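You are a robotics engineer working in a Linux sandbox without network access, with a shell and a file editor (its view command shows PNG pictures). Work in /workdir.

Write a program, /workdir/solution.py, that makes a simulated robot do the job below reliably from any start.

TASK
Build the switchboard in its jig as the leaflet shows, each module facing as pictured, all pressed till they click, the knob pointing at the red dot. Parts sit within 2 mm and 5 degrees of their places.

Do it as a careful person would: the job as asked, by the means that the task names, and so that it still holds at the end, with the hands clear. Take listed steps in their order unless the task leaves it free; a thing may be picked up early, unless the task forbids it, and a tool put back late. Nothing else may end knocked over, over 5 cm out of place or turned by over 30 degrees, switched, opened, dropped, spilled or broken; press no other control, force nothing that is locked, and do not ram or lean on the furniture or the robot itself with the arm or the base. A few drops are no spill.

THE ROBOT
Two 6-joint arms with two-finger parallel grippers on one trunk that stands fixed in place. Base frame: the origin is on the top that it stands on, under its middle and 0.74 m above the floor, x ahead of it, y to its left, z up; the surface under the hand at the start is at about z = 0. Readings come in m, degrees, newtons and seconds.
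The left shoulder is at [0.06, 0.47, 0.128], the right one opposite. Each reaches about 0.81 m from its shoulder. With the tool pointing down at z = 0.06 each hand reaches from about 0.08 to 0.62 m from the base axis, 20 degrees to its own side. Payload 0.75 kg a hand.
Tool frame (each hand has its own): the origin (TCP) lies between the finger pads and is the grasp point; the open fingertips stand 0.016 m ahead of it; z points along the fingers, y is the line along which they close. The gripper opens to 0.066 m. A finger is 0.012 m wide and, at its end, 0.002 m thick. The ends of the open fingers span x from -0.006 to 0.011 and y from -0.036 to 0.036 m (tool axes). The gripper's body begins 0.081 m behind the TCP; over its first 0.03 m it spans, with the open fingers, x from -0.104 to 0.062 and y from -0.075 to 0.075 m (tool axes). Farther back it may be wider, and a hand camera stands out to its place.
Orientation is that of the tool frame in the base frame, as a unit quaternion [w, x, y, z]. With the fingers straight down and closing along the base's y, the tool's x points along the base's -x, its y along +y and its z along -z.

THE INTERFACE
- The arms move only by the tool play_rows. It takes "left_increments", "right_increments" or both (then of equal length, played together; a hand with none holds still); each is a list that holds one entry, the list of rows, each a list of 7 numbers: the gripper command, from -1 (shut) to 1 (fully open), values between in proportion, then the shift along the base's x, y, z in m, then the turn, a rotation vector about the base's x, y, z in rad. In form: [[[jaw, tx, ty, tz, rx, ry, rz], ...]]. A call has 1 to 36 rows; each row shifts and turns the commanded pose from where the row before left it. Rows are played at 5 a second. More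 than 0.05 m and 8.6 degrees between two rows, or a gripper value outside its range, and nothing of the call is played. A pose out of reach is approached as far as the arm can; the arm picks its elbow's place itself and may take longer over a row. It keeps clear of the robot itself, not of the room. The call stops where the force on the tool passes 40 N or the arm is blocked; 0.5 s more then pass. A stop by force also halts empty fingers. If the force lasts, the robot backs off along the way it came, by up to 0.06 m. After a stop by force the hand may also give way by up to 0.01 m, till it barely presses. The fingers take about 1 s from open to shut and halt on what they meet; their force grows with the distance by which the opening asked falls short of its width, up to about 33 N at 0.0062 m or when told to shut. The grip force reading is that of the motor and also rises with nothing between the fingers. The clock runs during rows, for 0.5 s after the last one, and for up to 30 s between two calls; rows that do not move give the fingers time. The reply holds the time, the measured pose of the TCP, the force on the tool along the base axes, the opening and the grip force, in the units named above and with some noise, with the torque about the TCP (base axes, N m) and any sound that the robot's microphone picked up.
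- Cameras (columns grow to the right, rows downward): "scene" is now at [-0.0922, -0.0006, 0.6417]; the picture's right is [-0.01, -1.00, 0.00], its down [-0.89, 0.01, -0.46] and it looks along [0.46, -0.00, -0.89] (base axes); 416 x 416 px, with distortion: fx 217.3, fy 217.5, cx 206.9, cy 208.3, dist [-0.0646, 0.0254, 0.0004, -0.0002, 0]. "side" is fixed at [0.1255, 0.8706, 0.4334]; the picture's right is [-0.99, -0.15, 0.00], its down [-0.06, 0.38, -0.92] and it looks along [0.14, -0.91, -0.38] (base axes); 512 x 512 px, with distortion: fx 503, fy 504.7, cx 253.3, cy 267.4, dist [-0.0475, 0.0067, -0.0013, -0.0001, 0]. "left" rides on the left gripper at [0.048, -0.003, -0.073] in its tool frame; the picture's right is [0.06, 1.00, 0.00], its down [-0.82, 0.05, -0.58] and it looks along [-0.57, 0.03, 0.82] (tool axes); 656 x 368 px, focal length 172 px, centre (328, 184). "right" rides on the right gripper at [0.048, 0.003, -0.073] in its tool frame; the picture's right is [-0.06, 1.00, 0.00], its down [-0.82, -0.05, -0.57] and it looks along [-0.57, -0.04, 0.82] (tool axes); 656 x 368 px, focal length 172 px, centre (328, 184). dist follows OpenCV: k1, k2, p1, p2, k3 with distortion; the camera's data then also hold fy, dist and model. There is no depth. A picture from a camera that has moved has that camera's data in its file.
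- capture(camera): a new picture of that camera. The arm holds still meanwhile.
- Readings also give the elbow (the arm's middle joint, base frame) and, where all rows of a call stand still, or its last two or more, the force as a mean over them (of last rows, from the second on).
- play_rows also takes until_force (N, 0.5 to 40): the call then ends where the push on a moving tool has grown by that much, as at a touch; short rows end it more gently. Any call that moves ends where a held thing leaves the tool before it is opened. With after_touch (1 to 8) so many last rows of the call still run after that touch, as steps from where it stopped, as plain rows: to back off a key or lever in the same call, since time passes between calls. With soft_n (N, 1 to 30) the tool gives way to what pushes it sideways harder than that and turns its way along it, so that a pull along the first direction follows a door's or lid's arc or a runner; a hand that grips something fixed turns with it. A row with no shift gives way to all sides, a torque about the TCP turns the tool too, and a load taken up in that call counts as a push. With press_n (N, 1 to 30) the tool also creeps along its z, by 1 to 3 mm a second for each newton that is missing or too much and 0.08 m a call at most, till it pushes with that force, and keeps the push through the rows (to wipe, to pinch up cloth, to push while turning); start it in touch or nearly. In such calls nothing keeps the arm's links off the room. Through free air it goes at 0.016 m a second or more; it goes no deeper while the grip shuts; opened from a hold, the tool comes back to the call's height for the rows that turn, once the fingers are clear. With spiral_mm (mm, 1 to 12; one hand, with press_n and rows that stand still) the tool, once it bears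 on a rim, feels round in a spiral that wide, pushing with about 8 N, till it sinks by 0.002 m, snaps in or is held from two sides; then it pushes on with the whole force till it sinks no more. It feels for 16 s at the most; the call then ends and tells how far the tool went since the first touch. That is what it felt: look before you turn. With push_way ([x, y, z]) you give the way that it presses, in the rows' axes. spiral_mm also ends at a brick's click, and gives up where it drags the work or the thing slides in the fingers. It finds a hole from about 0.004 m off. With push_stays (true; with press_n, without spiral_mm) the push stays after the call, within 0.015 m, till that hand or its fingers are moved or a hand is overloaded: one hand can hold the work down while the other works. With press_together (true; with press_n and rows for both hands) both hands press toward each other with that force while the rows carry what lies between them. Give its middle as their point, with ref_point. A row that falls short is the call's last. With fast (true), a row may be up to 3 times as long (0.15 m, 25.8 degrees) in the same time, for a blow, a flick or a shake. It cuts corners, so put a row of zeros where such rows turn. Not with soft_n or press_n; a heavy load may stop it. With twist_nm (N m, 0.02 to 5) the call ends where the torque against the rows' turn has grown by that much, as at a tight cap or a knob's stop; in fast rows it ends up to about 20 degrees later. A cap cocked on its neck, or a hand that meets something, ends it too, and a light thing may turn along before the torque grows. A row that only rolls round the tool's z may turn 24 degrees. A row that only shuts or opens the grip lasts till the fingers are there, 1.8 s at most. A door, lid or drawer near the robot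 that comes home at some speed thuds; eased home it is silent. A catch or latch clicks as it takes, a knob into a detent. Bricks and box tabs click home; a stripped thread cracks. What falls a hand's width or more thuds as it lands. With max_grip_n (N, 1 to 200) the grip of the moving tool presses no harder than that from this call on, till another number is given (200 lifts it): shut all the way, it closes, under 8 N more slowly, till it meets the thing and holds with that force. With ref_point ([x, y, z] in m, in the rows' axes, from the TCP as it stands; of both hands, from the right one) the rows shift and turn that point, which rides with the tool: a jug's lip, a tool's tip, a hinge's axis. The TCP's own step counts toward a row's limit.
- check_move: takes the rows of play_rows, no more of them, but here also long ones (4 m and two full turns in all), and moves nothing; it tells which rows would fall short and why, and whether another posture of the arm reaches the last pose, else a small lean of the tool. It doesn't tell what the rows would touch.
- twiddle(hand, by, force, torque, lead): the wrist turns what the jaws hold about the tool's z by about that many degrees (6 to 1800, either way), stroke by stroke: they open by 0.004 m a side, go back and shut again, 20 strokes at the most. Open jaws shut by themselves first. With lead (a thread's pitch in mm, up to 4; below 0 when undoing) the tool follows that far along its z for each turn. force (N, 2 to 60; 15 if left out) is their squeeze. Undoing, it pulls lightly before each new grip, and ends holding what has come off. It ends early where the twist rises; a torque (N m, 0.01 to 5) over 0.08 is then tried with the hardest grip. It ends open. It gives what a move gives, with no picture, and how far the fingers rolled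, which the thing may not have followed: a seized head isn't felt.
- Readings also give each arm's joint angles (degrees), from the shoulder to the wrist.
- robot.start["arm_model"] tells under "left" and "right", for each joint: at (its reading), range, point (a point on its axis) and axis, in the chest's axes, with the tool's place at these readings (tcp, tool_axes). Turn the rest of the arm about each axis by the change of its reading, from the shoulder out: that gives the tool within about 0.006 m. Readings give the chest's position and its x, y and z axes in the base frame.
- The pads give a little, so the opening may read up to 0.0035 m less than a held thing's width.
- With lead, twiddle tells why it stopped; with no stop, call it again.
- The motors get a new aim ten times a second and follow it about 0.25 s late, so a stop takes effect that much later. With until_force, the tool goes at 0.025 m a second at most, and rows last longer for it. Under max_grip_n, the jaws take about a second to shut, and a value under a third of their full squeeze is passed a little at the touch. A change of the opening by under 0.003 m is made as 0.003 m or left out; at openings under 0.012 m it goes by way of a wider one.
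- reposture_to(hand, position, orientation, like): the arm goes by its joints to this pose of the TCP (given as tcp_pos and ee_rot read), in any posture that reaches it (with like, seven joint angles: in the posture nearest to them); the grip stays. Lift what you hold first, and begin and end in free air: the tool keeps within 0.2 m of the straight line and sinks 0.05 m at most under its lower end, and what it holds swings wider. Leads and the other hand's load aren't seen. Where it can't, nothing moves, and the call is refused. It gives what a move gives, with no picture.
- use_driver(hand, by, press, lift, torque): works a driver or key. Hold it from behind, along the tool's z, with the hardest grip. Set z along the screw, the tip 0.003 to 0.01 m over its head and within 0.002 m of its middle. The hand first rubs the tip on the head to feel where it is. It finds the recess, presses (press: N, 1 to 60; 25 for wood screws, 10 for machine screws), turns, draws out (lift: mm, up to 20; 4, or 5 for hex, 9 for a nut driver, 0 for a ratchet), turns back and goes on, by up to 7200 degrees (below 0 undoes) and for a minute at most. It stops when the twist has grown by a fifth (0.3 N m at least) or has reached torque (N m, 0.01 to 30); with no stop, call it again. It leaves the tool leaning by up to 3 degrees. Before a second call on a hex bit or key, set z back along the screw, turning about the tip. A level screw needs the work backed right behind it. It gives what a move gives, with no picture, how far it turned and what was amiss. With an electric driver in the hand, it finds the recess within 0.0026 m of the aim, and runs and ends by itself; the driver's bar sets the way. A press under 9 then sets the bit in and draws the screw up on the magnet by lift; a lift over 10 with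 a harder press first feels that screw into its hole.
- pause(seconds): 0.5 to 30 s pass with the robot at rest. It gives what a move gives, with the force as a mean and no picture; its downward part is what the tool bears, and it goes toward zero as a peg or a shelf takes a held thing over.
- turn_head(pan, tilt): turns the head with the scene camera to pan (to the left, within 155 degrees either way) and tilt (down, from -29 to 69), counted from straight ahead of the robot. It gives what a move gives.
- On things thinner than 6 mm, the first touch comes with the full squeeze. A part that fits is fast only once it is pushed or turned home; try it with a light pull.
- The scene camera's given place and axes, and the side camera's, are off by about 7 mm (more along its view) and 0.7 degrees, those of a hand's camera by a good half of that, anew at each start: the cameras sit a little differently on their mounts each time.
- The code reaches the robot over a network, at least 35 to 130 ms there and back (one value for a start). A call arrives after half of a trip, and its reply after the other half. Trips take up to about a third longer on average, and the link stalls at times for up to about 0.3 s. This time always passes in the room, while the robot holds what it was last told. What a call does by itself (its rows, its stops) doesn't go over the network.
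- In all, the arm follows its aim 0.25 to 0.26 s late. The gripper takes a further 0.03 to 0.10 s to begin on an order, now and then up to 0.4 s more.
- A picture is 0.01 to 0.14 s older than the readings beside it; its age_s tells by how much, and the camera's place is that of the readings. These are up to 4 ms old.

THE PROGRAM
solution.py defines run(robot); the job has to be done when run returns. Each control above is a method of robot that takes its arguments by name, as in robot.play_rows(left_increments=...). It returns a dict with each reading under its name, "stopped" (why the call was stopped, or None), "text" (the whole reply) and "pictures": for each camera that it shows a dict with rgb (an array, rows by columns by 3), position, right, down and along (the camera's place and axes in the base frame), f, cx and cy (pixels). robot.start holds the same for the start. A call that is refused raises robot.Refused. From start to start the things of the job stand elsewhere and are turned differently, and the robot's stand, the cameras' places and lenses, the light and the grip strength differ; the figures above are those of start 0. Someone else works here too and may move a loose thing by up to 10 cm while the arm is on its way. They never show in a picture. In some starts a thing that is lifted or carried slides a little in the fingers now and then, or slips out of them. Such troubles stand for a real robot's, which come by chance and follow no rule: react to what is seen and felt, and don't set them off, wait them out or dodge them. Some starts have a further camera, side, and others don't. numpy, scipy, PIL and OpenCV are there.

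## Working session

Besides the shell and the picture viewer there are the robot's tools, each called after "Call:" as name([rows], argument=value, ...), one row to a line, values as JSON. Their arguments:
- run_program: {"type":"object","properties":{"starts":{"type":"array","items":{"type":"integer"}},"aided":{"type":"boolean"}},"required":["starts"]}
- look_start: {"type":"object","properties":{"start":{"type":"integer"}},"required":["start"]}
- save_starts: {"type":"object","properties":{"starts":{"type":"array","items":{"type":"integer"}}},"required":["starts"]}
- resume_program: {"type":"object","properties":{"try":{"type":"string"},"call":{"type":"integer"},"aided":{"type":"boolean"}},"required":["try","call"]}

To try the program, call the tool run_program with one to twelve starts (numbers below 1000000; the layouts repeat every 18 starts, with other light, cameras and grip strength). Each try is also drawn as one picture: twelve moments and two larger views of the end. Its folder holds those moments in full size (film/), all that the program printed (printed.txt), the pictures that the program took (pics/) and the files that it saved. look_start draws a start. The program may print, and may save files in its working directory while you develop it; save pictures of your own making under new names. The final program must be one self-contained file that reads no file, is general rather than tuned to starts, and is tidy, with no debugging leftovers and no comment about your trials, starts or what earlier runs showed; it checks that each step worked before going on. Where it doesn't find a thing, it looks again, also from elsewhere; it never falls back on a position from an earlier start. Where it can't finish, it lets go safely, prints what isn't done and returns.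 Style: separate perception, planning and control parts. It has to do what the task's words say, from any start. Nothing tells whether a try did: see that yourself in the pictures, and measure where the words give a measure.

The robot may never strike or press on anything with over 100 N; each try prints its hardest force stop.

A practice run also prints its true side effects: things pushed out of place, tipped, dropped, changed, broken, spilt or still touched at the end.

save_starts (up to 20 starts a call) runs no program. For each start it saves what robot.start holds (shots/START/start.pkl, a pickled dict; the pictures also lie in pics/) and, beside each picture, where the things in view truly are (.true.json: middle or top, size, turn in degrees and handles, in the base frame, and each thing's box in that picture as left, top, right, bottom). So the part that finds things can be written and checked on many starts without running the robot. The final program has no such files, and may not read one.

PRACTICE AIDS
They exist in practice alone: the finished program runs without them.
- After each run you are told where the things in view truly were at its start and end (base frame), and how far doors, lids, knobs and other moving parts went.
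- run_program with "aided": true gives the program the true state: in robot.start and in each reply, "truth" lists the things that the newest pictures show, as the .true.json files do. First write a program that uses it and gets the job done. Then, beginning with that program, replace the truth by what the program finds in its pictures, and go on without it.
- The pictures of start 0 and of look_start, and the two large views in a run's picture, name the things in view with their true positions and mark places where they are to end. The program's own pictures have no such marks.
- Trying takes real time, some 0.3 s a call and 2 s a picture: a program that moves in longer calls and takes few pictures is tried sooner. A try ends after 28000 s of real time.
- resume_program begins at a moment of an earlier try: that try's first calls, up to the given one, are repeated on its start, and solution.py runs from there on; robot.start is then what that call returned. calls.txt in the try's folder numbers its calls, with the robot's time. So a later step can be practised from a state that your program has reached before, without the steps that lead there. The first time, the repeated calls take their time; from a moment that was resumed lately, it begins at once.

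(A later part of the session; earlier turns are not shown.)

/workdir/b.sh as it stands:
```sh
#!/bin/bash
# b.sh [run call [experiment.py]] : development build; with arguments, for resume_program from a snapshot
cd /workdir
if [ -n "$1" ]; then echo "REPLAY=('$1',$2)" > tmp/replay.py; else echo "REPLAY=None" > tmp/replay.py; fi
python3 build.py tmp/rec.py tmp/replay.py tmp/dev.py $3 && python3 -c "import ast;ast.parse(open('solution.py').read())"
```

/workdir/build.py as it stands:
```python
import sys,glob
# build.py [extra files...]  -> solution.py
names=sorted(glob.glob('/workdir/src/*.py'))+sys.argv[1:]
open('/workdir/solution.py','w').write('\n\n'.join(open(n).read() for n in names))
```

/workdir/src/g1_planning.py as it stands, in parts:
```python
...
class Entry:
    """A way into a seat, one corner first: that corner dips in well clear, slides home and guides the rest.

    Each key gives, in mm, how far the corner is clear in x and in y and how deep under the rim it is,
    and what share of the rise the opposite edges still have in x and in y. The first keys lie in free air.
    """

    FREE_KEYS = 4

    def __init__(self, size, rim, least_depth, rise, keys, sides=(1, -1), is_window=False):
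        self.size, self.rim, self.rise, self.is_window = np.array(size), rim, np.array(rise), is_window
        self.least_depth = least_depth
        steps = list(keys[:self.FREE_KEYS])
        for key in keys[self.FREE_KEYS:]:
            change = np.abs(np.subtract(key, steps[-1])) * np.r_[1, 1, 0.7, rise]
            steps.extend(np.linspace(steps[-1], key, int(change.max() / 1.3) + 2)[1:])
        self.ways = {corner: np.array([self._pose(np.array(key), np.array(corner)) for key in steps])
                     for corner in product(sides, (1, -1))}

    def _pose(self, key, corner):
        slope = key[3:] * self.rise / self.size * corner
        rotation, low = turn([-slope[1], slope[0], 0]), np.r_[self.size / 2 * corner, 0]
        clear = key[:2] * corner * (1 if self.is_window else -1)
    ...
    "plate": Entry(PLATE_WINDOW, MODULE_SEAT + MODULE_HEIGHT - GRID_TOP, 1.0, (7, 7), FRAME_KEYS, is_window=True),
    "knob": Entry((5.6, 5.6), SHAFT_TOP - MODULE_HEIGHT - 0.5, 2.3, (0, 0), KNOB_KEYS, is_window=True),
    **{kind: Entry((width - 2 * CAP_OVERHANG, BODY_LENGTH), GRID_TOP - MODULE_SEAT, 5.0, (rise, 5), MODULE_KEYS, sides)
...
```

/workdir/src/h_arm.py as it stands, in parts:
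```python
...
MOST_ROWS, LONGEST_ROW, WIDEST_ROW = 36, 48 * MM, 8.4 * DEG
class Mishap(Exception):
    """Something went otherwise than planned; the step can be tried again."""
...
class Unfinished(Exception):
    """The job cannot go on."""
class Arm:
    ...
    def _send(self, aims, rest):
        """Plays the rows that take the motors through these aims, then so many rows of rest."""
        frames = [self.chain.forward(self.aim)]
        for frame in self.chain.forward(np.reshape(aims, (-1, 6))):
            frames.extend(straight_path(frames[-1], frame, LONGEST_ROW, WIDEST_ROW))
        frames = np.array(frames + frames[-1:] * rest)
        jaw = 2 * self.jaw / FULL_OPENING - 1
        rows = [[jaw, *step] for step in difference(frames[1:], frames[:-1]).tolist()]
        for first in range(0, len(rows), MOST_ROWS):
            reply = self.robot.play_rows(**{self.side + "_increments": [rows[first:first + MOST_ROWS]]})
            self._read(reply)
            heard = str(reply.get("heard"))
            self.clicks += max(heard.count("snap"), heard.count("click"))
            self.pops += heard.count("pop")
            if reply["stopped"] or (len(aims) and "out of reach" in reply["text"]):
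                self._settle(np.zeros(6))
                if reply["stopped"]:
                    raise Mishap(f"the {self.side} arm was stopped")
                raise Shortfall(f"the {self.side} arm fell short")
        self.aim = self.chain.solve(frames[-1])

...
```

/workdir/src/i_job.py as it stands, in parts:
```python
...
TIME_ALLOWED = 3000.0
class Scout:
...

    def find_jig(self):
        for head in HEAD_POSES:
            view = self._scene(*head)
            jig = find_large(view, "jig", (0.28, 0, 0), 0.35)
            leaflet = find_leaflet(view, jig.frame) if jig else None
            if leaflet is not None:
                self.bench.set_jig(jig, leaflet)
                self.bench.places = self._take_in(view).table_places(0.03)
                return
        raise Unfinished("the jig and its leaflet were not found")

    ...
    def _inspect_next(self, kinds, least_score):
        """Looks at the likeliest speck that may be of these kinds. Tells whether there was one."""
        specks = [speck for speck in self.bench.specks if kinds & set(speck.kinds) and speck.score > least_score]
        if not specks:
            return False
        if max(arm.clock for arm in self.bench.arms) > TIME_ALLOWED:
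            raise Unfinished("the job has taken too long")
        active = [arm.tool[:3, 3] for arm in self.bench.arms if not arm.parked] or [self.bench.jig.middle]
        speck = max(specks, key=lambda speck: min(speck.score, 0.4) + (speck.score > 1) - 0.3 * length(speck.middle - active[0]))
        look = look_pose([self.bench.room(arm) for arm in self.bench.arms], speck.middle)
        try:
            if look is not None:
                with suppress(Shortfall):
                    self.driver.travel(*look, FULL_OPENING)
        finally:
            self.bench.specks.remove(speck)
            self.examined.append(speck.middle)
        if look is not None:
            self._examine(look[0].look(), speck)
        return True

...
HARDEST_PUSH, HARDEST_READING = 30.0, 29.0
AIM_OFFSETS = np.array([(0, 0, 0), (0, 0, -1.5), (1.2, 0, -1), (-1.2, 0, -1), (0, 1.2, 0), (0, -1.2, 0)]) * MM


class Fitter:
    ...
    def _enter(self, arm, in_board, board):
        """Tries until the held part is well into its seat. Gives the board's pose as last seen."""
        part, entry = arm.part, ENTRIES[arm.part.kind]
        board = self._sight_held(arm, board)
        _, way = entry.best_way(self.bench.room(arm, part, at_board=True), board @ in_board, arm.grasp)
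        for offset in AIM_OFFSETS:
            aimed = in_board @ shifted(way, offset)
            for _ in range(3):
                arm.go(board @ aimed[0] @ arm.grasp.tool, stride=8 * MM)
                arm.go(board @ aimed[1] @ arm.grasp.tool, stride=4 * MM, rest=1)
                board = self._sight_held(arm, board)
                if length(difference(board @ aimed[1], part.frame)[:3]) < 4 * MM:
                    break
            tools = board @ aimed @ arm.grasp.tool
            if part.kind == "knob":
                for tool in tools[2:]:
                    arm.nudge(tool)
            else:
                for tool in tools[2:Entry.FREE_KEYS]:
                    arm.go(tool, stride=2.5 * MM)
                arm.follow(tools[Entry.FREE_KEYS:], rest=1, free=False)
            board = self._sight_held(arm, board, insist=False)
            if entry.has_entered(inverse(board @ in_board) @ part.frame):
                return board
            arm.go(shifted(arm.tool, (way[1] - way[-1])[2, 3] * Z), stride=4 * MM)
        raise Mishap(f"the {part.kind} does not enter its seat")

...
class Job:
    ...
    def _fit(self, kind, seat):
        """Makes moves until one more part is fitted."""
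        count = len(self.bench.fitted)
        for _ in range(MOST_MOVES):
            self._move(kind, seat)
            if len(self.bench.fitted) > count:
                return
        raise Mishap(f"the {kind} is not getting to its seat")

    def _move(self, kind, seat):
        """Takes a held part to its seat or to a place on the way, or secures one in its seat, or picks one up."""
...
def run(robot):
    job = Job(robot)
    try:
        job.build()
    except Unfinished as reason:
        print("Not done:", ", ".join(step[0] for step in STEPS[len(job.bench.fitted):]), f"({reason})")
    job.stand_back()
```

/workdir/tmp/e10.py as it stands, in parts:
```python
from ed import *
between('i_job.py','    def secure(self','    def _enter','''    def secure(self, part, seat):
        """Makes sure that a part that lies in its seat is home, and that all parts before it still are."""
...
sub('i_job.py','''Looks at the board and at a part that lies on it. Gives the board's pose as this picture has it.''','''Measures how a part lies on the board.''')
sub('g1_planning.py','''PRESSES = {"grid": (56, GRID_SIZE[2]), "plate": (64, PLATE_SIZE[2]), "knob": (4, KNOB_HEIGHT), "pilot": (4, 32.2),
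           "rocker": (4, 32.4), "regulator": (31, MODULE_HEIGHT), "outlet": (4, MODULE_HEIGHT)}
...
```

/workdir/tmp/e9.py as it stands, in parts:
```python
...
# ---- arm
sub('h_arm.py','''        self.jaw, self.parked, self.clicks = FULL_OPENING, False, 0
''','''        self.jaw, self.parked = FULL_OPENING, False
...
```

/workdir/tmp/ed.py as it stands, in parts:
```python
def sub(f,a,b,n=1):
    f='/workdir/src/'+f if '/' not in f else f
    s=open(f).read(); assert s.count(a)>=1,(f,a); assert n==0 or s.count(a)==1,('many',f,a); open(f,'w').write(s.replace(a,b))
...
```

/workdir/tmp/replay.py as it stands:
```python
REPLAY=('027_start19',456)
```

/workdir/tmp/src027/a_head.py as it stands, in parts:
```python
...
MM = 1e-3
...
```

```bash
cd /workdir; cat src/e_search.py src/e_track.py
```

```text
# ======================================================================================
# Perception: searching a picture for things by their paints
# ======================================================================================

class Part:
    """A thing on the bench: its kind, its pose and how well its last picture bore them out."""

    def __init__(self, kind, frame, score=0.0):
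        self.kind, self.frame, self.score = kind, frame, score

    @property
    def shape(self):
        return SHAPES[self.kind]

    @property
    def middle(self):
        return carry(self.frame, self.shape.centre)

    @property
    def solid(self):
        return self.shape, self.frame

    @property
    def hull(self):
        return self.shape.hull.placed(self.frame)


def expected_tints(paint, lit):
    return np.where(np.asarray(lit)[..., None], LIT_TINTS[paint], SHADED_TINTS[paint])


def likeness(tints, paint, lit):
    """From 0 to 1, how well tints suit a paint; paint and lit may be arrays like the tints."""
    return 1 / (1 + (np.sum(((tints - expected_tints(paint, lit)) / TINT_SPREADS[paint]) ** 2, axis=-1) / 5) ** 2)


def greenness(tints):
    """From 0 to 1, how surely tints are those of the table, whose sheen varies."""
    return np.clip((0.24 - tints[..., 0]) / 0.1, 0, 1) * np.clip((0.25 - tints[..., 1]) / 0.1, 0, 1)


def lattice(low, high, cell, height):
    """Points on a level plane, rows along x and columns along y."""
    xs, ys = (np.arange(a, b, cell) for a, b in zip(low, high))
    return np.stack(np.broadcast_arrays(xs[:, None], ys, height), axis=-1)


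def sweep(view, kind, frames, reach, cell):
    """Slides a kind from each of these poses by up to reach in x and y; the best fits come first."""
    shape = SHAPES[kind]
    corners = np.array([carry(frame, shape.corners) for frame in frames]).reshape(-1, 3)
    height = np.percentile(corners[:, 2], 70)
    cast = view.eye + (corners - view.eye) * (height - view.eye[2]) / np.minimum(corners[:, 2:] - view.eye[2], -0.02)
    steps, rim = int(reach / cell) + 1, 3
    pad = (steps + rim) * cell
    points = lattice(cast.min(0)[:2] - pad, cast.max(0)[:2] + pad, cell, height)
    tints, seen = view.tints_at(points)
    inner = points[steps:-steps, steps:-steps]
    rays = unit(inner.reshape(-1, 3) - view.eye)
    layers, found = {}, []
    not_table = np.float32(seen * (1 - greenness(tints)))
    for frame in frames:
        _, paint, upward = (a.reshape(inner.shape[:2]) for a in trace(view.eye, rays, [(shape, frame)]))
        covered = np.uint8(paint != TABLE)
        around = cv2.dilate(covered, np.ones((2 * rim + 1,) * 2)) - cv2.dilate(covered, np.ones((3, 3)))
        score = -0.5 * cv2.matchTemplate(not_table, np.float32(around), cv2.TM_CCORR)
        code = (2 * paint + (upward > 0.6)) * covered
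        for key in np.unique(code[code > 0]):
            if key not in layers:
                layers[key] = np.float32(seen * (2 * likeness(tints, key // 2, key % 2 == 1) - 0.8))
            score += cv2.matchTemplate(layers[key], np.float32(code == key), cv2.TM_CCORR)
        best = np.unravel_index(score.argmax(), score.shape)
        found.append(Part(kind, shifted(frame, np.r_[np.subtract(best, steps) * cell, 0]), score[best] * cell ** 2))
    return sorted(found, key=lambda part: -part.score)


def paint_score(view, part, others=()):
    """The pixels that bear a part out less those against it, and how many it should cover."""
    corners = view.project(carry(part.frame, part.shape.corners))
    low, high = np.clip([corners.min(0), corners.max(0) + 1], 0, view.hidden.shape[::-1]).astype(int)
    stride = 1 + int(np.prod(high - low) > 20000)
    pixels = np.stack(np.meshgrid(*(np.arange(a, b, stride) for a, b in zip(low, high))), axis=-1).reshape(-1, 2)
    pixels = pixels[view.shows(pixels)]
    if len(pixels) == 0:
        return 0.0, 0
    rays = view.rays(pixels)
    distance, paint, upward = trace(view.eye, rays, [part.solid])
    own = distance < trace(view.eye, rays, others)[0]
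    if not own.any():
        return 0.0, 0
    tints, paint, lit = view.tints[pixels[own, 1], pixels[own, 0]], paint[own], upward[own] > 0.6
    cast = np.median(tints - expected_tints(paint, lit), axis=0)
    tints = tints - np.clip(cast, -0.5 * MOST_COLOUR_CAST, MOST_COLOUR_CAST)
    match = np.maximum(likeness(tints, paint, lit), 0.9 * likeness(tints, paint, ~lit))
    if (paint == WHITE).any():
        redness = np.clip((tints[:, 0] - np.median(tints[paint == WHITE, 0]) - 0.08) / 0.15, 0, 1)
        match = np.where(paint == RED, 1.7 * redness - 0.2, np.where(paint == WHITE, match - redness ** 2, match))
    return float(np.sum(2 * match - 1)) * stride ** 2, int(own.sum()) * stride ** 2


def shows_face(view, part):
    return part.frame[:3, 2] @ unit(view.eye - part.middle) > 0.4


def shows_whole(view, part):
    return view.shows(view.project(part.hull.corners), margin=6).all()


def read_marks(view, part, others=(), loyalty=0.0):
    """Of the part's lookalikes, the one whose marks the view shows; loyalty is the part's own lead in pixels."""
    options = [Part(kind, part.frame @ flat_pose(0, 0, 0, angle)) for kind, angle in lookalikes(part.kind)]
    for option in options:
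        same = option.kind == part.kind and np.allclose(option.frame, part.frame)
        option.score = paint_score(view, option, others)[0] + loyalty * same
    return max(options, key=lambda option: option.score)


def judged(view, kind, fit, others):
    """The part of a fit, scored by its edges and its paints."""
    votes, area = paint_score(view, Part(kind, fit.frame), others)
    return Part(kind, fit.frame, fit.agreement + 0.4 * votes / max(area, 1))


def rough_guesses(view, kinds, rests, place, reach):
    """The poses near a place in which parts of these kinds best match the paints in a view."""
    guesses = []
    for kind, rest in product(kinds, rests):
        big = SHAPES[kind].radius > 0.05
        level = rest in ("upright", "face down")
        yaws = np.arange(0, 181 if level and kind != "knob" else 360, 4 if big else 15) * DEG
        cell = (4 if big else 1.2 if kind == "knob" else 2.5) * MM
        guesses += sweep(view, kind, resting(kind, rest, place, yaws), reach, cell)[:1 if len(kinds) > 1 else 3]
    return sorted(guesses, key=lambda part: -part.score)[:6]


def recognise(view, kinds, place, reach, others=()):
    """The part of one of these kinds that is best seen resting within reach of a place, or None."""
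    best = Part(None, None, 1.02)
    usual = ("upright", "left side") if kinds[0] in MODULE_KINDS else ("upright",)
    fallen = ("near end", "face down") if kinds[0] in MODULE_KINDS else ("face down",) * (kinds[0] == "knob")
    for rests in (usual, fallen):
        for guess in rough_guesses(view, kinds, rests, place, reach):
            part = guess
            for reaches in ((6, 4, 3), (4, 3, 2)):
                part = read_marks(view, part, others)
                fit = fit_edges(view, part.shape, part.frame, spread(4 * MM, 1 * DEG, 10 * DEG, 2 * MM), others, reaches)
                part.frame = fit.frame
            if fit.count > 12 and abs(part.middle[2] - guess.middle[2]) < 9 * MM:
                best = max(best, judged(view, part.kind, fit, others), key=lambda each: each.score)
        if best.score > 1.2:
            break
    return best if best.kind else None


def find_large(view, kind, middle, reach):
    """The jig, grid or plate in a view from afar, standing on the table, or None."""
    rough = sweep(view, kind, resting(kind, "upright", middle, np.arange(0, 180, 4) * DEG), reach, 5 * MM)[0]
    yaws = yaw_of(rough.frame) + np.arange(-6, 7, 1.5) * DEG
    near = sweep(view, kind, resting(kind, "upright", rough.frame[:3, 3], yaws), 0.03, 2.5 * MM)[0]
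    fit = fit_edges(view, near.shape, near.frame, spread(5 * MM, 0.3 * DEG, 3 * DEG, 0.5 * MM), reaches=(3, 2, 2))
    near.frame = flat_pose(*fit.frame[:2, 3], 0, yaw_of(fit.frame))
    return near if fit.agreement > 0.6 and near.score > 0 else None


def find_leaflet(view, jig):
    """The pose of the foot of the leaflet, y pointing away from the jig, which it faces; or None."""
    along = np.linspace(-0.2, 0.2, 15)
    sheet = np.r_[[(x, 0, 0.012) for x in along], [(x, 0, z) for x in (-0.203, 0.203) for z in (0.03, 0.06, 0.1)]]
    table = [(x, -0.012, 0) for x in along] + [(x, y, 0) for x in (-0.224, 0.224) for y in (0, 0.01, 0.02)]
    points = np.r_[carry(LEAFLET_LEAN, sheet), table]
    shifts = lattice((-0.3, 0.08), (0.3, 0.5), 8 * MM, 0).reshape(-1, 1, 3)
    best, foot = 0.4, None
    for side in (0, np.pi):
        front = jig @ flat_pose(0, 0, 0, side)
        for yaw in np.arange(-18, 19, 3) * DEG:
            tints, seen = view.tints_at(carry(front, points @ turn(Z * yaw).T + shifts))
            green = greenness(tints)
            paper = (1 - green) * np.clip(0.6 + tints[..., 2], 0, 1)
            score = (np.mean((seen * paper)[:, :len(sheet)], axis=1) * np.mean((seen * green)[:, len(sheet):], axis=1))
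            if score.max() > best:
                best, foot = score.max(), front @ flat_pose(*shifts[score.argmax(), 0], yaw)
    if foot is None:
        return None
    shape = Shape([box(span(LEAFLET_SIZE[0]), (0, 1), (0, LEAFLET_SIZE[1]), "white", frame=LEAFLET_LEAN)], 5.0)
    shape.keep_edges(shape.points[:, 2] < 0.1)
    fit = fit_edges(view, shape, foot, spread(15 * MM, 0.1 * DEG, 3 * DEG, 0.2 * MM), reaches=(6, 4, 3, 2))
    return fit.frame if fit.agreement > 0.5 else foot


class TopView:
    """A view laid out on the table, less what known prisms cover: where it is bare, what stands on it."""

    CELL = 3 * MM

    def __init__(self, view, known, low=(-0.25, -0.75), high=(0.75, 0.75)):
        self.points = lattice(low, high, self.CELL, 0.012)
        tints, seen = view.tints_at(self.points)
        self.open = seen.copy()
        for prism in known:
            self.open[self.open] = ~prism.hides(view.eye, self.points[self.open], 6 * MM)
        self.bare = np.float32(seen * greenness(tints))
        patches = cv2.morphologyEx(np.uint8(cv2.blur(self.bare, (5, 5)) > 0.7), cv2.MORPH_OPEN, np.ones((9, 9)))
        self.table = np.zeros_like(patches)
        if patches.any():
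            cv2.fillConvexPoly(self.table, cv2.convexHull(cv2.findNonZero(patches)), 1)
        ground = cv2.medianBlur(np.uint8(np.clip(128 + 100 * tints * self.open[..., None], 0, 255)), 35)
        contrast = tints - (ground - 128.0) / 100
        self.light = np.clip(contrast[..., 2] - 0.2, 0, 0.6) * (1 - self.bare) / 0.6
        self.dark = np.clip(contrast[..., 0] / 0.2, 0, 1) * np.clip(0.3 - contrast[..., 2] / 0.4, 0, 1)

    def _mean(self, layer, inner, outer):
        """The mean of a layer over the open ground in a ring round each cell."""
        count = int(outer / self.CELL)
        distance = np.hypot(*np.mgrid[-count:count + 1, -count:count + 1]) * self.CELL
        ring = np.float32((distance >= inner) & (distance <= outer))
        total, weight = (cv2.filter2D(np.float32(self.open * values), -1, ring) for values in (layer, 1))
        return total / np.maximum(weight, (0.3 if inner else 0.7) * ring.sum())

    def _peaks(self, score, least):
        score = cv2.GaussianBlur(score * self.table, (0, 0), 1.5)
        peaks = np.argwhere((score == cv2.dilate(score, np.ones((19, 19)))) & (score > least))
        return [(float(score[i, j]), self.points[i, j] * (1, 1, 0)) for i, j in peaks]

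    def table_places(self, spacing):
        """Evenly spaced places that lie well within the table."""
        inside = cv2.erode(self.table, np.ones((41, 41)), borderValue=0) > 0
        step = round(spacing / self.CELL)
        return self.points[::step, ::step][inside[::step, ::step]] * (1, 1, 0)

    def light_specks(self):
        """Scores and places of what may be modules."""
        return self._peaks(self._mean(self.light, 0, 0.018) * self._mean(self.bare, 0.04, 0.052) ** 2, 0.04)

    def dark_specks(self):
        """Scores and places of what may be the knob."""
        alone = (1 - np.minimum(8 * self._mean(self.light, 0, 0.03), 0.8)) * cv2.erode(self.table, np.ones((13, 13)))
        return self._peaks(self._mean(self.dark, 0, 0.012) * self._mean(self.bare, 0.021, 0.03) ** 2 * alone, 0.04)
def settled(frame):
    """The pose with its tilt taken out, if it is close to a resting pose."""
    up = frame[:3, :3] @ RESTS[rest_of(frame)][2]
    return pose(frame[:3, 3], turn(np.cross(up, Z)) @ frame[:3, :3]) if up[2] > np.cos(8 * DEG) else frame


def refit(view, part, doubt, reach, others=()):
    """The part as a view shows it within reach of where it was, its marks read anew; or None."""
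    sight = unit(part.middle - view.eye)
    across = unit(np.cross(sight, view.frame[:3, 0]))
    best = Part(part.kind, part.frame, 0.6)
    for radius in np.arange(0, reach + 1e-6, 7 * MM):
        for angle in np.linspace(0, 2 * np.pi, 1 + int(radius / (1.2 * MM)), endpoint=False):
            guess = shifted(part.frame, radius * turn(sight * angle) @ across)
            for reaches in [(10, 7, 4, 3, 2)] if radius else [(4, 3, 2), (10, 7, 4, 3, 2)]:
                fit = fit_edges(view, part.shape, guess, doubt, others, reaches)
                if fit.agreement > 0.45:
                    best = max(best, judged(view, part.kind, fit, others), key=lambda each: each.score)
        if best.score > 0.95:
            break
    if best.frame is part.frame:
        return None
    fit = fit_edges(view, best.shape, best.frame, doubt, others, (3, 2))
    if shows_face(view, best):
        marked = read_marks(view, best, others, loyalty=12)
        marked_fit = fit_edges(view, marked.shape, marked.frame, doubt, others, (3, 2))
        if marked_fit.agreement > fit.agreement - 0.03:
            best, fit = marked, marked_fit
    return Part(best.kind, fit.frame, fit.agreement) if fit.agreement > 0.52 else None


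def refit_held(view, part, tool, others=()):
    """The part as a view shows it in the fingers, between which it can only slide and swing; or None.

    Its distance is hard to see there, so that is kept unless the part has plainly slipped.
    """
    pinch = tool @ PINCH
    rotation, lever = pinch[:3, :3], np.cross(part.frame[:3, 3] - pinch[:3, 3], np.eye(3))
    effect = np.block([[rotation, lever @ rotation], [np.zeros((3, 3)), rotation]])
    snug, loose = (effect @ np.diag(np.square(np.r_[shifts * MM, turns * DEG])) @ effect.T
                   for shifts, turns in np.array([[(0.8, 0.5, 0.1), (0.7, 1.2, 0.7)], [(3, 1.5, 3), (2, 4.5, 2)]]))
    best = fit_edges(view, part.shape, part.frame, snug, others, (3, 2, 2), shadowed=True)
    if best.agreement < 0.75 or length(difference(best.frame, part.frame)[:3]) > 1.5 * MM:
        in_pinch, handicap = inverse(pinch) @ part.frame, 1.15
        for x, z, swing in sorted(product((0, -2.5, 2.5, -6, 6), (0, -4, 4, 8, 12), (0, -8, 8, -18, 18)), key=length):
            guess = pinch @ pose((x * MM, 0, z * MM), turn(Y * swing * DEG)) @ in_pinch
            fit = fit_edges(view, part.shape, guess, loose, others, (5, 3, 2), shadowed=True)
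            if fit.evidence > max(best.evidence, 0) * handicap:
                best, handicap = fit, 1.04
            if best.agreement > 0.85:
                break
    return Part(part.kind, best.frame, best.agreement) if best.agreement > 0.52 else None


def find_jig_closely(view, guess, rough):
    """The best fit of the jig in a hand camera's view, from guesses round a pose."""
    doubt = spread(20 * MM, 5 * DEG) if rough else spread(8 * MM, 3 * DEG)
    best = Fit(guess)
    for radius in (0, 15 * MM, 30 * MM):
        for yaw in (0, 6 * DEG, -6 * DEG):
            for angle in np.arange(0, 360, 60 if radius else 360) * DEG:
                step = np.array([radius * np.cos(angle), radius * np.sin(angle), 0, 0, 0, yaw])
                fit = fit_edges(view, SHAPES["jig"], moved(guess, step), doubt, reaches=(12, 8, 5, 3, 2))
                best = max(best, fit, key=lambda each: each.agreement)
                if best.agreement > 0.88:
                    return best
    return best
```

```bash
cd /workdir/tmp && cat > e1.py <<'E'
from ed import *
# aim offsets belong to the entry
sub('i_job.py','''AIM_OFFSETS = np.array([(0, 0, 0), (0, 0, -1.5), (1.2, 0, -1), (-1.2, 0, -1), (0, 1.2, 0), (0, -1.2, 0)]) * MM
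''','')
sub('i_job.py','for offset in AIM_OFFSETS:','for offset in entry.aim_offsets:')
sub('g1_planning.py','''    FREE_KEYS = 4

    def __init__(self, size, rim, least_depth, rise, keys, sides=(1, -1), is_window=False):
        self.size, self.rim, self.rise, self.is_window = np.array(size), rim, np.array(rise), is_window
        self.least_depth = least_depth
''','''    FREE_KEYS = 4

    def __init__(self, size, rim, least_depth, rise, keys, sides=(1, -1), is_window=False, scatter=1.2):
        self.size, self.rim, self.rise, self.is_window = np.array(size), rim, np.array(rise), is_window
        self.least_depth = least_depth
        self.aim_offsets = MM * np.array([(0, 0, 0), (0, 0, -1.5), (scatter, 0, -1), (-scatter, 0, -1),
                                          (0, scatter, 0), (0, -scatter, 0)])
''')
sub('g1_planning.py','KNOB_KEYS, is_window=True),','KNOB_KEYS, is_window=True, scatter=0.5),')
# time limit and refusals
sub('i_job.py','''        if max(arm.clock for arm in self.bench.arms) > TIME_ALLOWED:
            raise Unfinished("the job has taken too long")
''','''        self.check_time()
''')
sub('i_job.py','''    def find_jig(self):
''','''    def check_time(self):
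        if max(arm.clock for arm in self.bench.arms) > TIME_ALLOWED:
            raise Unfinished("the job has taken too long")

    def find_jig(self):
''')
sub('i_job.py','''            self._move(kind, seat)
''','''            self.scout.check_time()
            self._move(kind, seat)
''')
sub('h_arm.py','''            reply = self.robot.play_rows(**{self.side + "_increments": [rows[first:first + MOST_ROWS]]})
''','''            try:
                reply = self.robot.play_rows(**{self.side + "_increments": [rows[first:first + MOST_ROWS]]})
            except self.robot.Refused as refusal:
                raise Mishap(f"the {self.side} arm's move was refused") from refusal
''')
sub('i_job.py','except Unfinished as reason:','except (Unfinished, robot.Refused) as reason:')
E
python3 e1.py; sleep 120; cat pa.txt pb.txt | cut -c1-330
```

```text
0 jig [ 0.34 -0.03] cal [7, 7] looks 9: | gri l15(26,27) S15 | pil r21(14,10) l47(20,27) l0(8,8) S0 | roc r32(28,21) r15(14,28) S15 | roc r5(31,19) r47(18,25) r15(6,9) S15 | roc r47(26,23) r0(27,31) S0 | reg r15(22,22) S15 | out r0(11,18) S0 | pla l15(11,14) S15 | kno r0(18,13) S0 29s
1 jig [ 0.3   0.02] cal [7, 7] looks 9: | gri l0(13,37) S0 | pil l32(41,35) l0(10,8) S0 | roc l25(17,26) l0(29,24) S0 | roc r32(12,25) r15(13,32) S15 | roc r25(13,26) r15(31,24) S15 | reg r0(16,16) S0 | out r0(13,13) S0 | pla l0(15,10) S0 | kno r15(12,33) S15 11s
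2 jig [ 0.24  0.07] cal [7, 6] looks 9: | gri l35(30,13) l0(16,11) S0 | pil r5(9,34) l32(18,30) l0(11,8) S0 | roc r39(27,41) l0(15,26) S0 | roc r5(11,26) l32(18,30) l0(29,28) S0 | roc r39(11,24) l0(16,28) S0 | reg r15(11,12) S15 | out r0(8,7) S0 | pla l0(12,15) S0 | kno l0(12,30) S0 23s
3 jig [ 0.33 -0.09] cal [7, 7] looks 9: | gri l0(23,26) r0(15,27) S0 | pil r32(26,25) r15(27,11) S15 | roc r32(11,31) r0(10,32) S0 | roc r47(33,28) r0(8,24) S0 | roc r39(12,19) r0(28,24) S0 | reg r0(15,15) S0 | out r0(12,12) S0 | pla l0(15,22) r0(17,9) S0 | kno r0(14,24) S0 15s
4 jig [ 0.34  0.03] cal [7, 7] looks 9: | gri l0(12,12) S0 | pil r21(12,7) l47(21,29) l0(8,22) S0 | roc l21(14,15) r25(13,18) l0(15,7) S0 | roc l32(19,20) l0(11,32) S0 | roc r47(14,16) r15(27,35) S15 | reg r0(25,26) S0 | out r0(10,24) S0 | pla l15(19,13) S15 | kno r15(13,14) S15 24s
5 jig [ 0.29  0.07] cal [7, 7] looks 9: | gri l0(13,5) l0(5,11) S0 | pil l3(25,36) l47(29,27) l0(27,6) S0 | roc l25(23,29) r5(14,21) l0(11,23) S0 | roc r39(12,24) l0(15,28) S0 | roc r5(13,21) r39(16,24) l0(15,7) S0 | reg r15(12,12) S15 | out r0(8,8) S0 | pla l0(16,30) S0 | kno l15(8,8) S15 30s
6 jig [ 0.3   0.01] cal [7, 7] looks 9: | gri l0(8,13) S0 | pil r39(15,21) l0(15,8) S0 | roc r32(29,23) l0(15,8) S0 | roc r21(15,9) l47(21,29) l0(27,10) S0 | roc r32(12,23) r15(31,23) S15 | reg r0(13,14) S0 | out r0(12,12) S0 | pla l0(10,16) S0 | kno r0(21,31) S0 19s
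9 jig [ 0.34  0.01] cal [7, 7] looks 9: | gri l0(13,25) S0 | pil r21(13,5) l47(17,25) l0(27,8) S0 | roc r25(15,27) l15(15,7) S15 | roc l47(8,26) l15(27,9) S15 | roc r21(10,10) r47(19,25) r15(6,11) S15 | reg r15(29,11) S15 | out r0(11,11) S0 | pla l15(12,26) S15 | kno r15(13,26) S15 24s
10 jig [ 0.34  0.02] cal [7, 7] looks 9: | gri l15(28,30) S15 | pil r32(22,17) l0(13,8) S0 | roc r32(14,30) l0(13,7) S0 | roc r21(12,12) l47(20,25) l15(27,12) S15 | roc r43(12,18) r32(27,17) r15(28,10) S15 | reg r15(26,13) S15 | out r0(9,9) S0 | pla l15(10,24) S15 | kno r15(21,36) S15 24s
11 jig [ 0.29  0.02] cal [7, 7] looks 9: | gri l0(13,13) S0 | pil l47(21,28) l0(8,23) S0 | roc r32(12,21) l0(15,27) S0 | roc r47(19,32) l0(15,30) S0 | roc r3(9,15) r47(10,27) r15(11,23) S15 | reg r0(17,16) S0 | out r0(10,26) S0 | pla l0(8,18) S0 | kno r15(17,15) S15 16s
12 jig [ 0.29 -0.02] cal [7, 7] looks 9: | gri l0(11,33) S0 | pil r32(14,18) l0(15,7) S0 | roc l47(9,26) r21(14,11) l47(21,25) l0(23,7) S0 | roc l15(19,20) S15 | roc r0(19,31) S0 | reg r0(12,12) S0 | out r0(10,10) S0 | pla l15(20,15) S15 | kno r15(16,17) S15 19s
13 jig [ 0.34 -0.07] cal [7, 7] looks 9: | gri l20(12,40) r0(15,7) S0 | pil r25(12,28) r15(28,11) S15 | roc l39(18,25) r0(16,8) S0 | roc r3(10,30) r47(29,25) r0(8,11) S0 | roc r39(33,18) r0(28,28) S0 | reg r0(18,15) S0 | out r0(27,7) S0 | pla l20(14,33) r0(15,28) S0 | kno r0(31,13) S0 25s
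14 jig [ 0.16 -0.  ] cal [6, 6] looks 9: | gri r15(13,17) S15 | pil l32(12,19) r0(15,8) S0 | roc l5(16,12) r47(19,25) r15(10,20) S15 | roc l47(20,31) r15(15,27) S15 | roc l25(27,17) r15(14,24) S15 | reg l53(22,13) l15(31,24) S15 | out l0(8,25) S0 | pla r25(24,15) S25 | kno l35(12,10) l15(15,17) S15 28s
15 jig [ 0.35 -0.09] cal [7, 7] looks 9: | gri l0(14,6) r15(19,19) S15 | pil r25(13,17) r15(15,27) S15 | roc r21(7,16) r39(15,27) r15(7,8) S15 | roc r25(12,21) r0(30,9) S0 | roc r35(14,22) r32(15,22) r0(29,22) S0 | reg r0(14,13) S0 | out r0(14,15) S0 | pla l20(15,17) r0(15,9) S0 | kno r0(16,18) S0 29s
16 jig [ 0.26  0.02] cal [7, 7] looks 9: | gri l15(25,9) S15 | pil r21(14,17) r47(19,33) l0(15,8) S0 | roc r25(15,21) l0(15,26) S0 | roc r3(12,16) r47(10,36) l0(15,30) S0 | roc r38(11,8) r15(15,24) S15 | reg r0(11,27) S0 | out r0(8,8) S0 | pla l0(14,28) S0 | kno r0(21,14) S0 23s
```

```bash
cd /workdir; sleep 45; tail -n 2 tmp/pa.txt tmp/pb.txt | cut -c1-330; ./b.sh && rm -rf tmp/src030 && cp -r src tmp/src030
```

```text
==> tmp/pa.txt <==
7 jig [ 0.3  -0.08] cal [7, 7] looks 9: | gri l0(10,6) r15(19,11) S15 | pil r3(23,18) r32(8,28) r0(11,26) S0 | roc r3(16,15) r5(17,18) r39(27,32) r0(9,8) S0 | roc r39(15,25) r0(28,19) S0 | roc ROUGH r53(19,10) r21(31,15) r47(19,22) r0(8,15) S0 | reg r0(10,10) S0 | out r0(13,16) S0 | pla l20(22,16) r0(15,9) S0 | kno r0(15,29) S0 
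8 jig [ 0.23 -0.07] cal [6, 7] looks 9: | gri l20(27,13) r0(26,27) S0 | pil ROUGH r21(17,12) r25(14,21) l0(14,8) S0 | roc r32(13,20) r0(11,9) S0 | roc r43(13,14) r32(16,18) r0(11,9) S0 | roc r39(27,31) r0(9,9) S0 | reg r0(17,17) S0 | out r0(15,15) S0 | pla l15(9,16) S15 | kno r0(21,11) S0 25s

==> tmp/pb.txt <==
16 jig [ 0.26  0.02] cal [7, 7] looks 9: | gri l15(25,9) S15 | pil r21(14,17) r47(19,33) l0(15,8) S0 | roc r25(15,21) l0(15,26) S0 | roc r3(12,16) r47(10,36) l0(15,30) S0 | roc r38(11,8) r15(15,24) S15 | reg r0(11,27) S0 | out r0(8,8) S0 | pla l0(14,28) S0 | kno r0(21,14) S0 23s
17 jig [ 0.34  0.08] cal [7, 7] looks 9: | gri l0(13,13) S0 | pil r32(11,23) l0(13,8) S0 | roc l3(11,17) l32(27,28) l0(10,8) S0 | roc r3(13,19) r39(27,27) l0(13,24) S0 | roc r21(8,8) r39(15,27) l0(13,24) S0 | reg r15(19,33) S15 | out r15(27,9) S15 | pla l0(15,28) S0 | kno r0(15,15) l0(16,28) S0 37s
```

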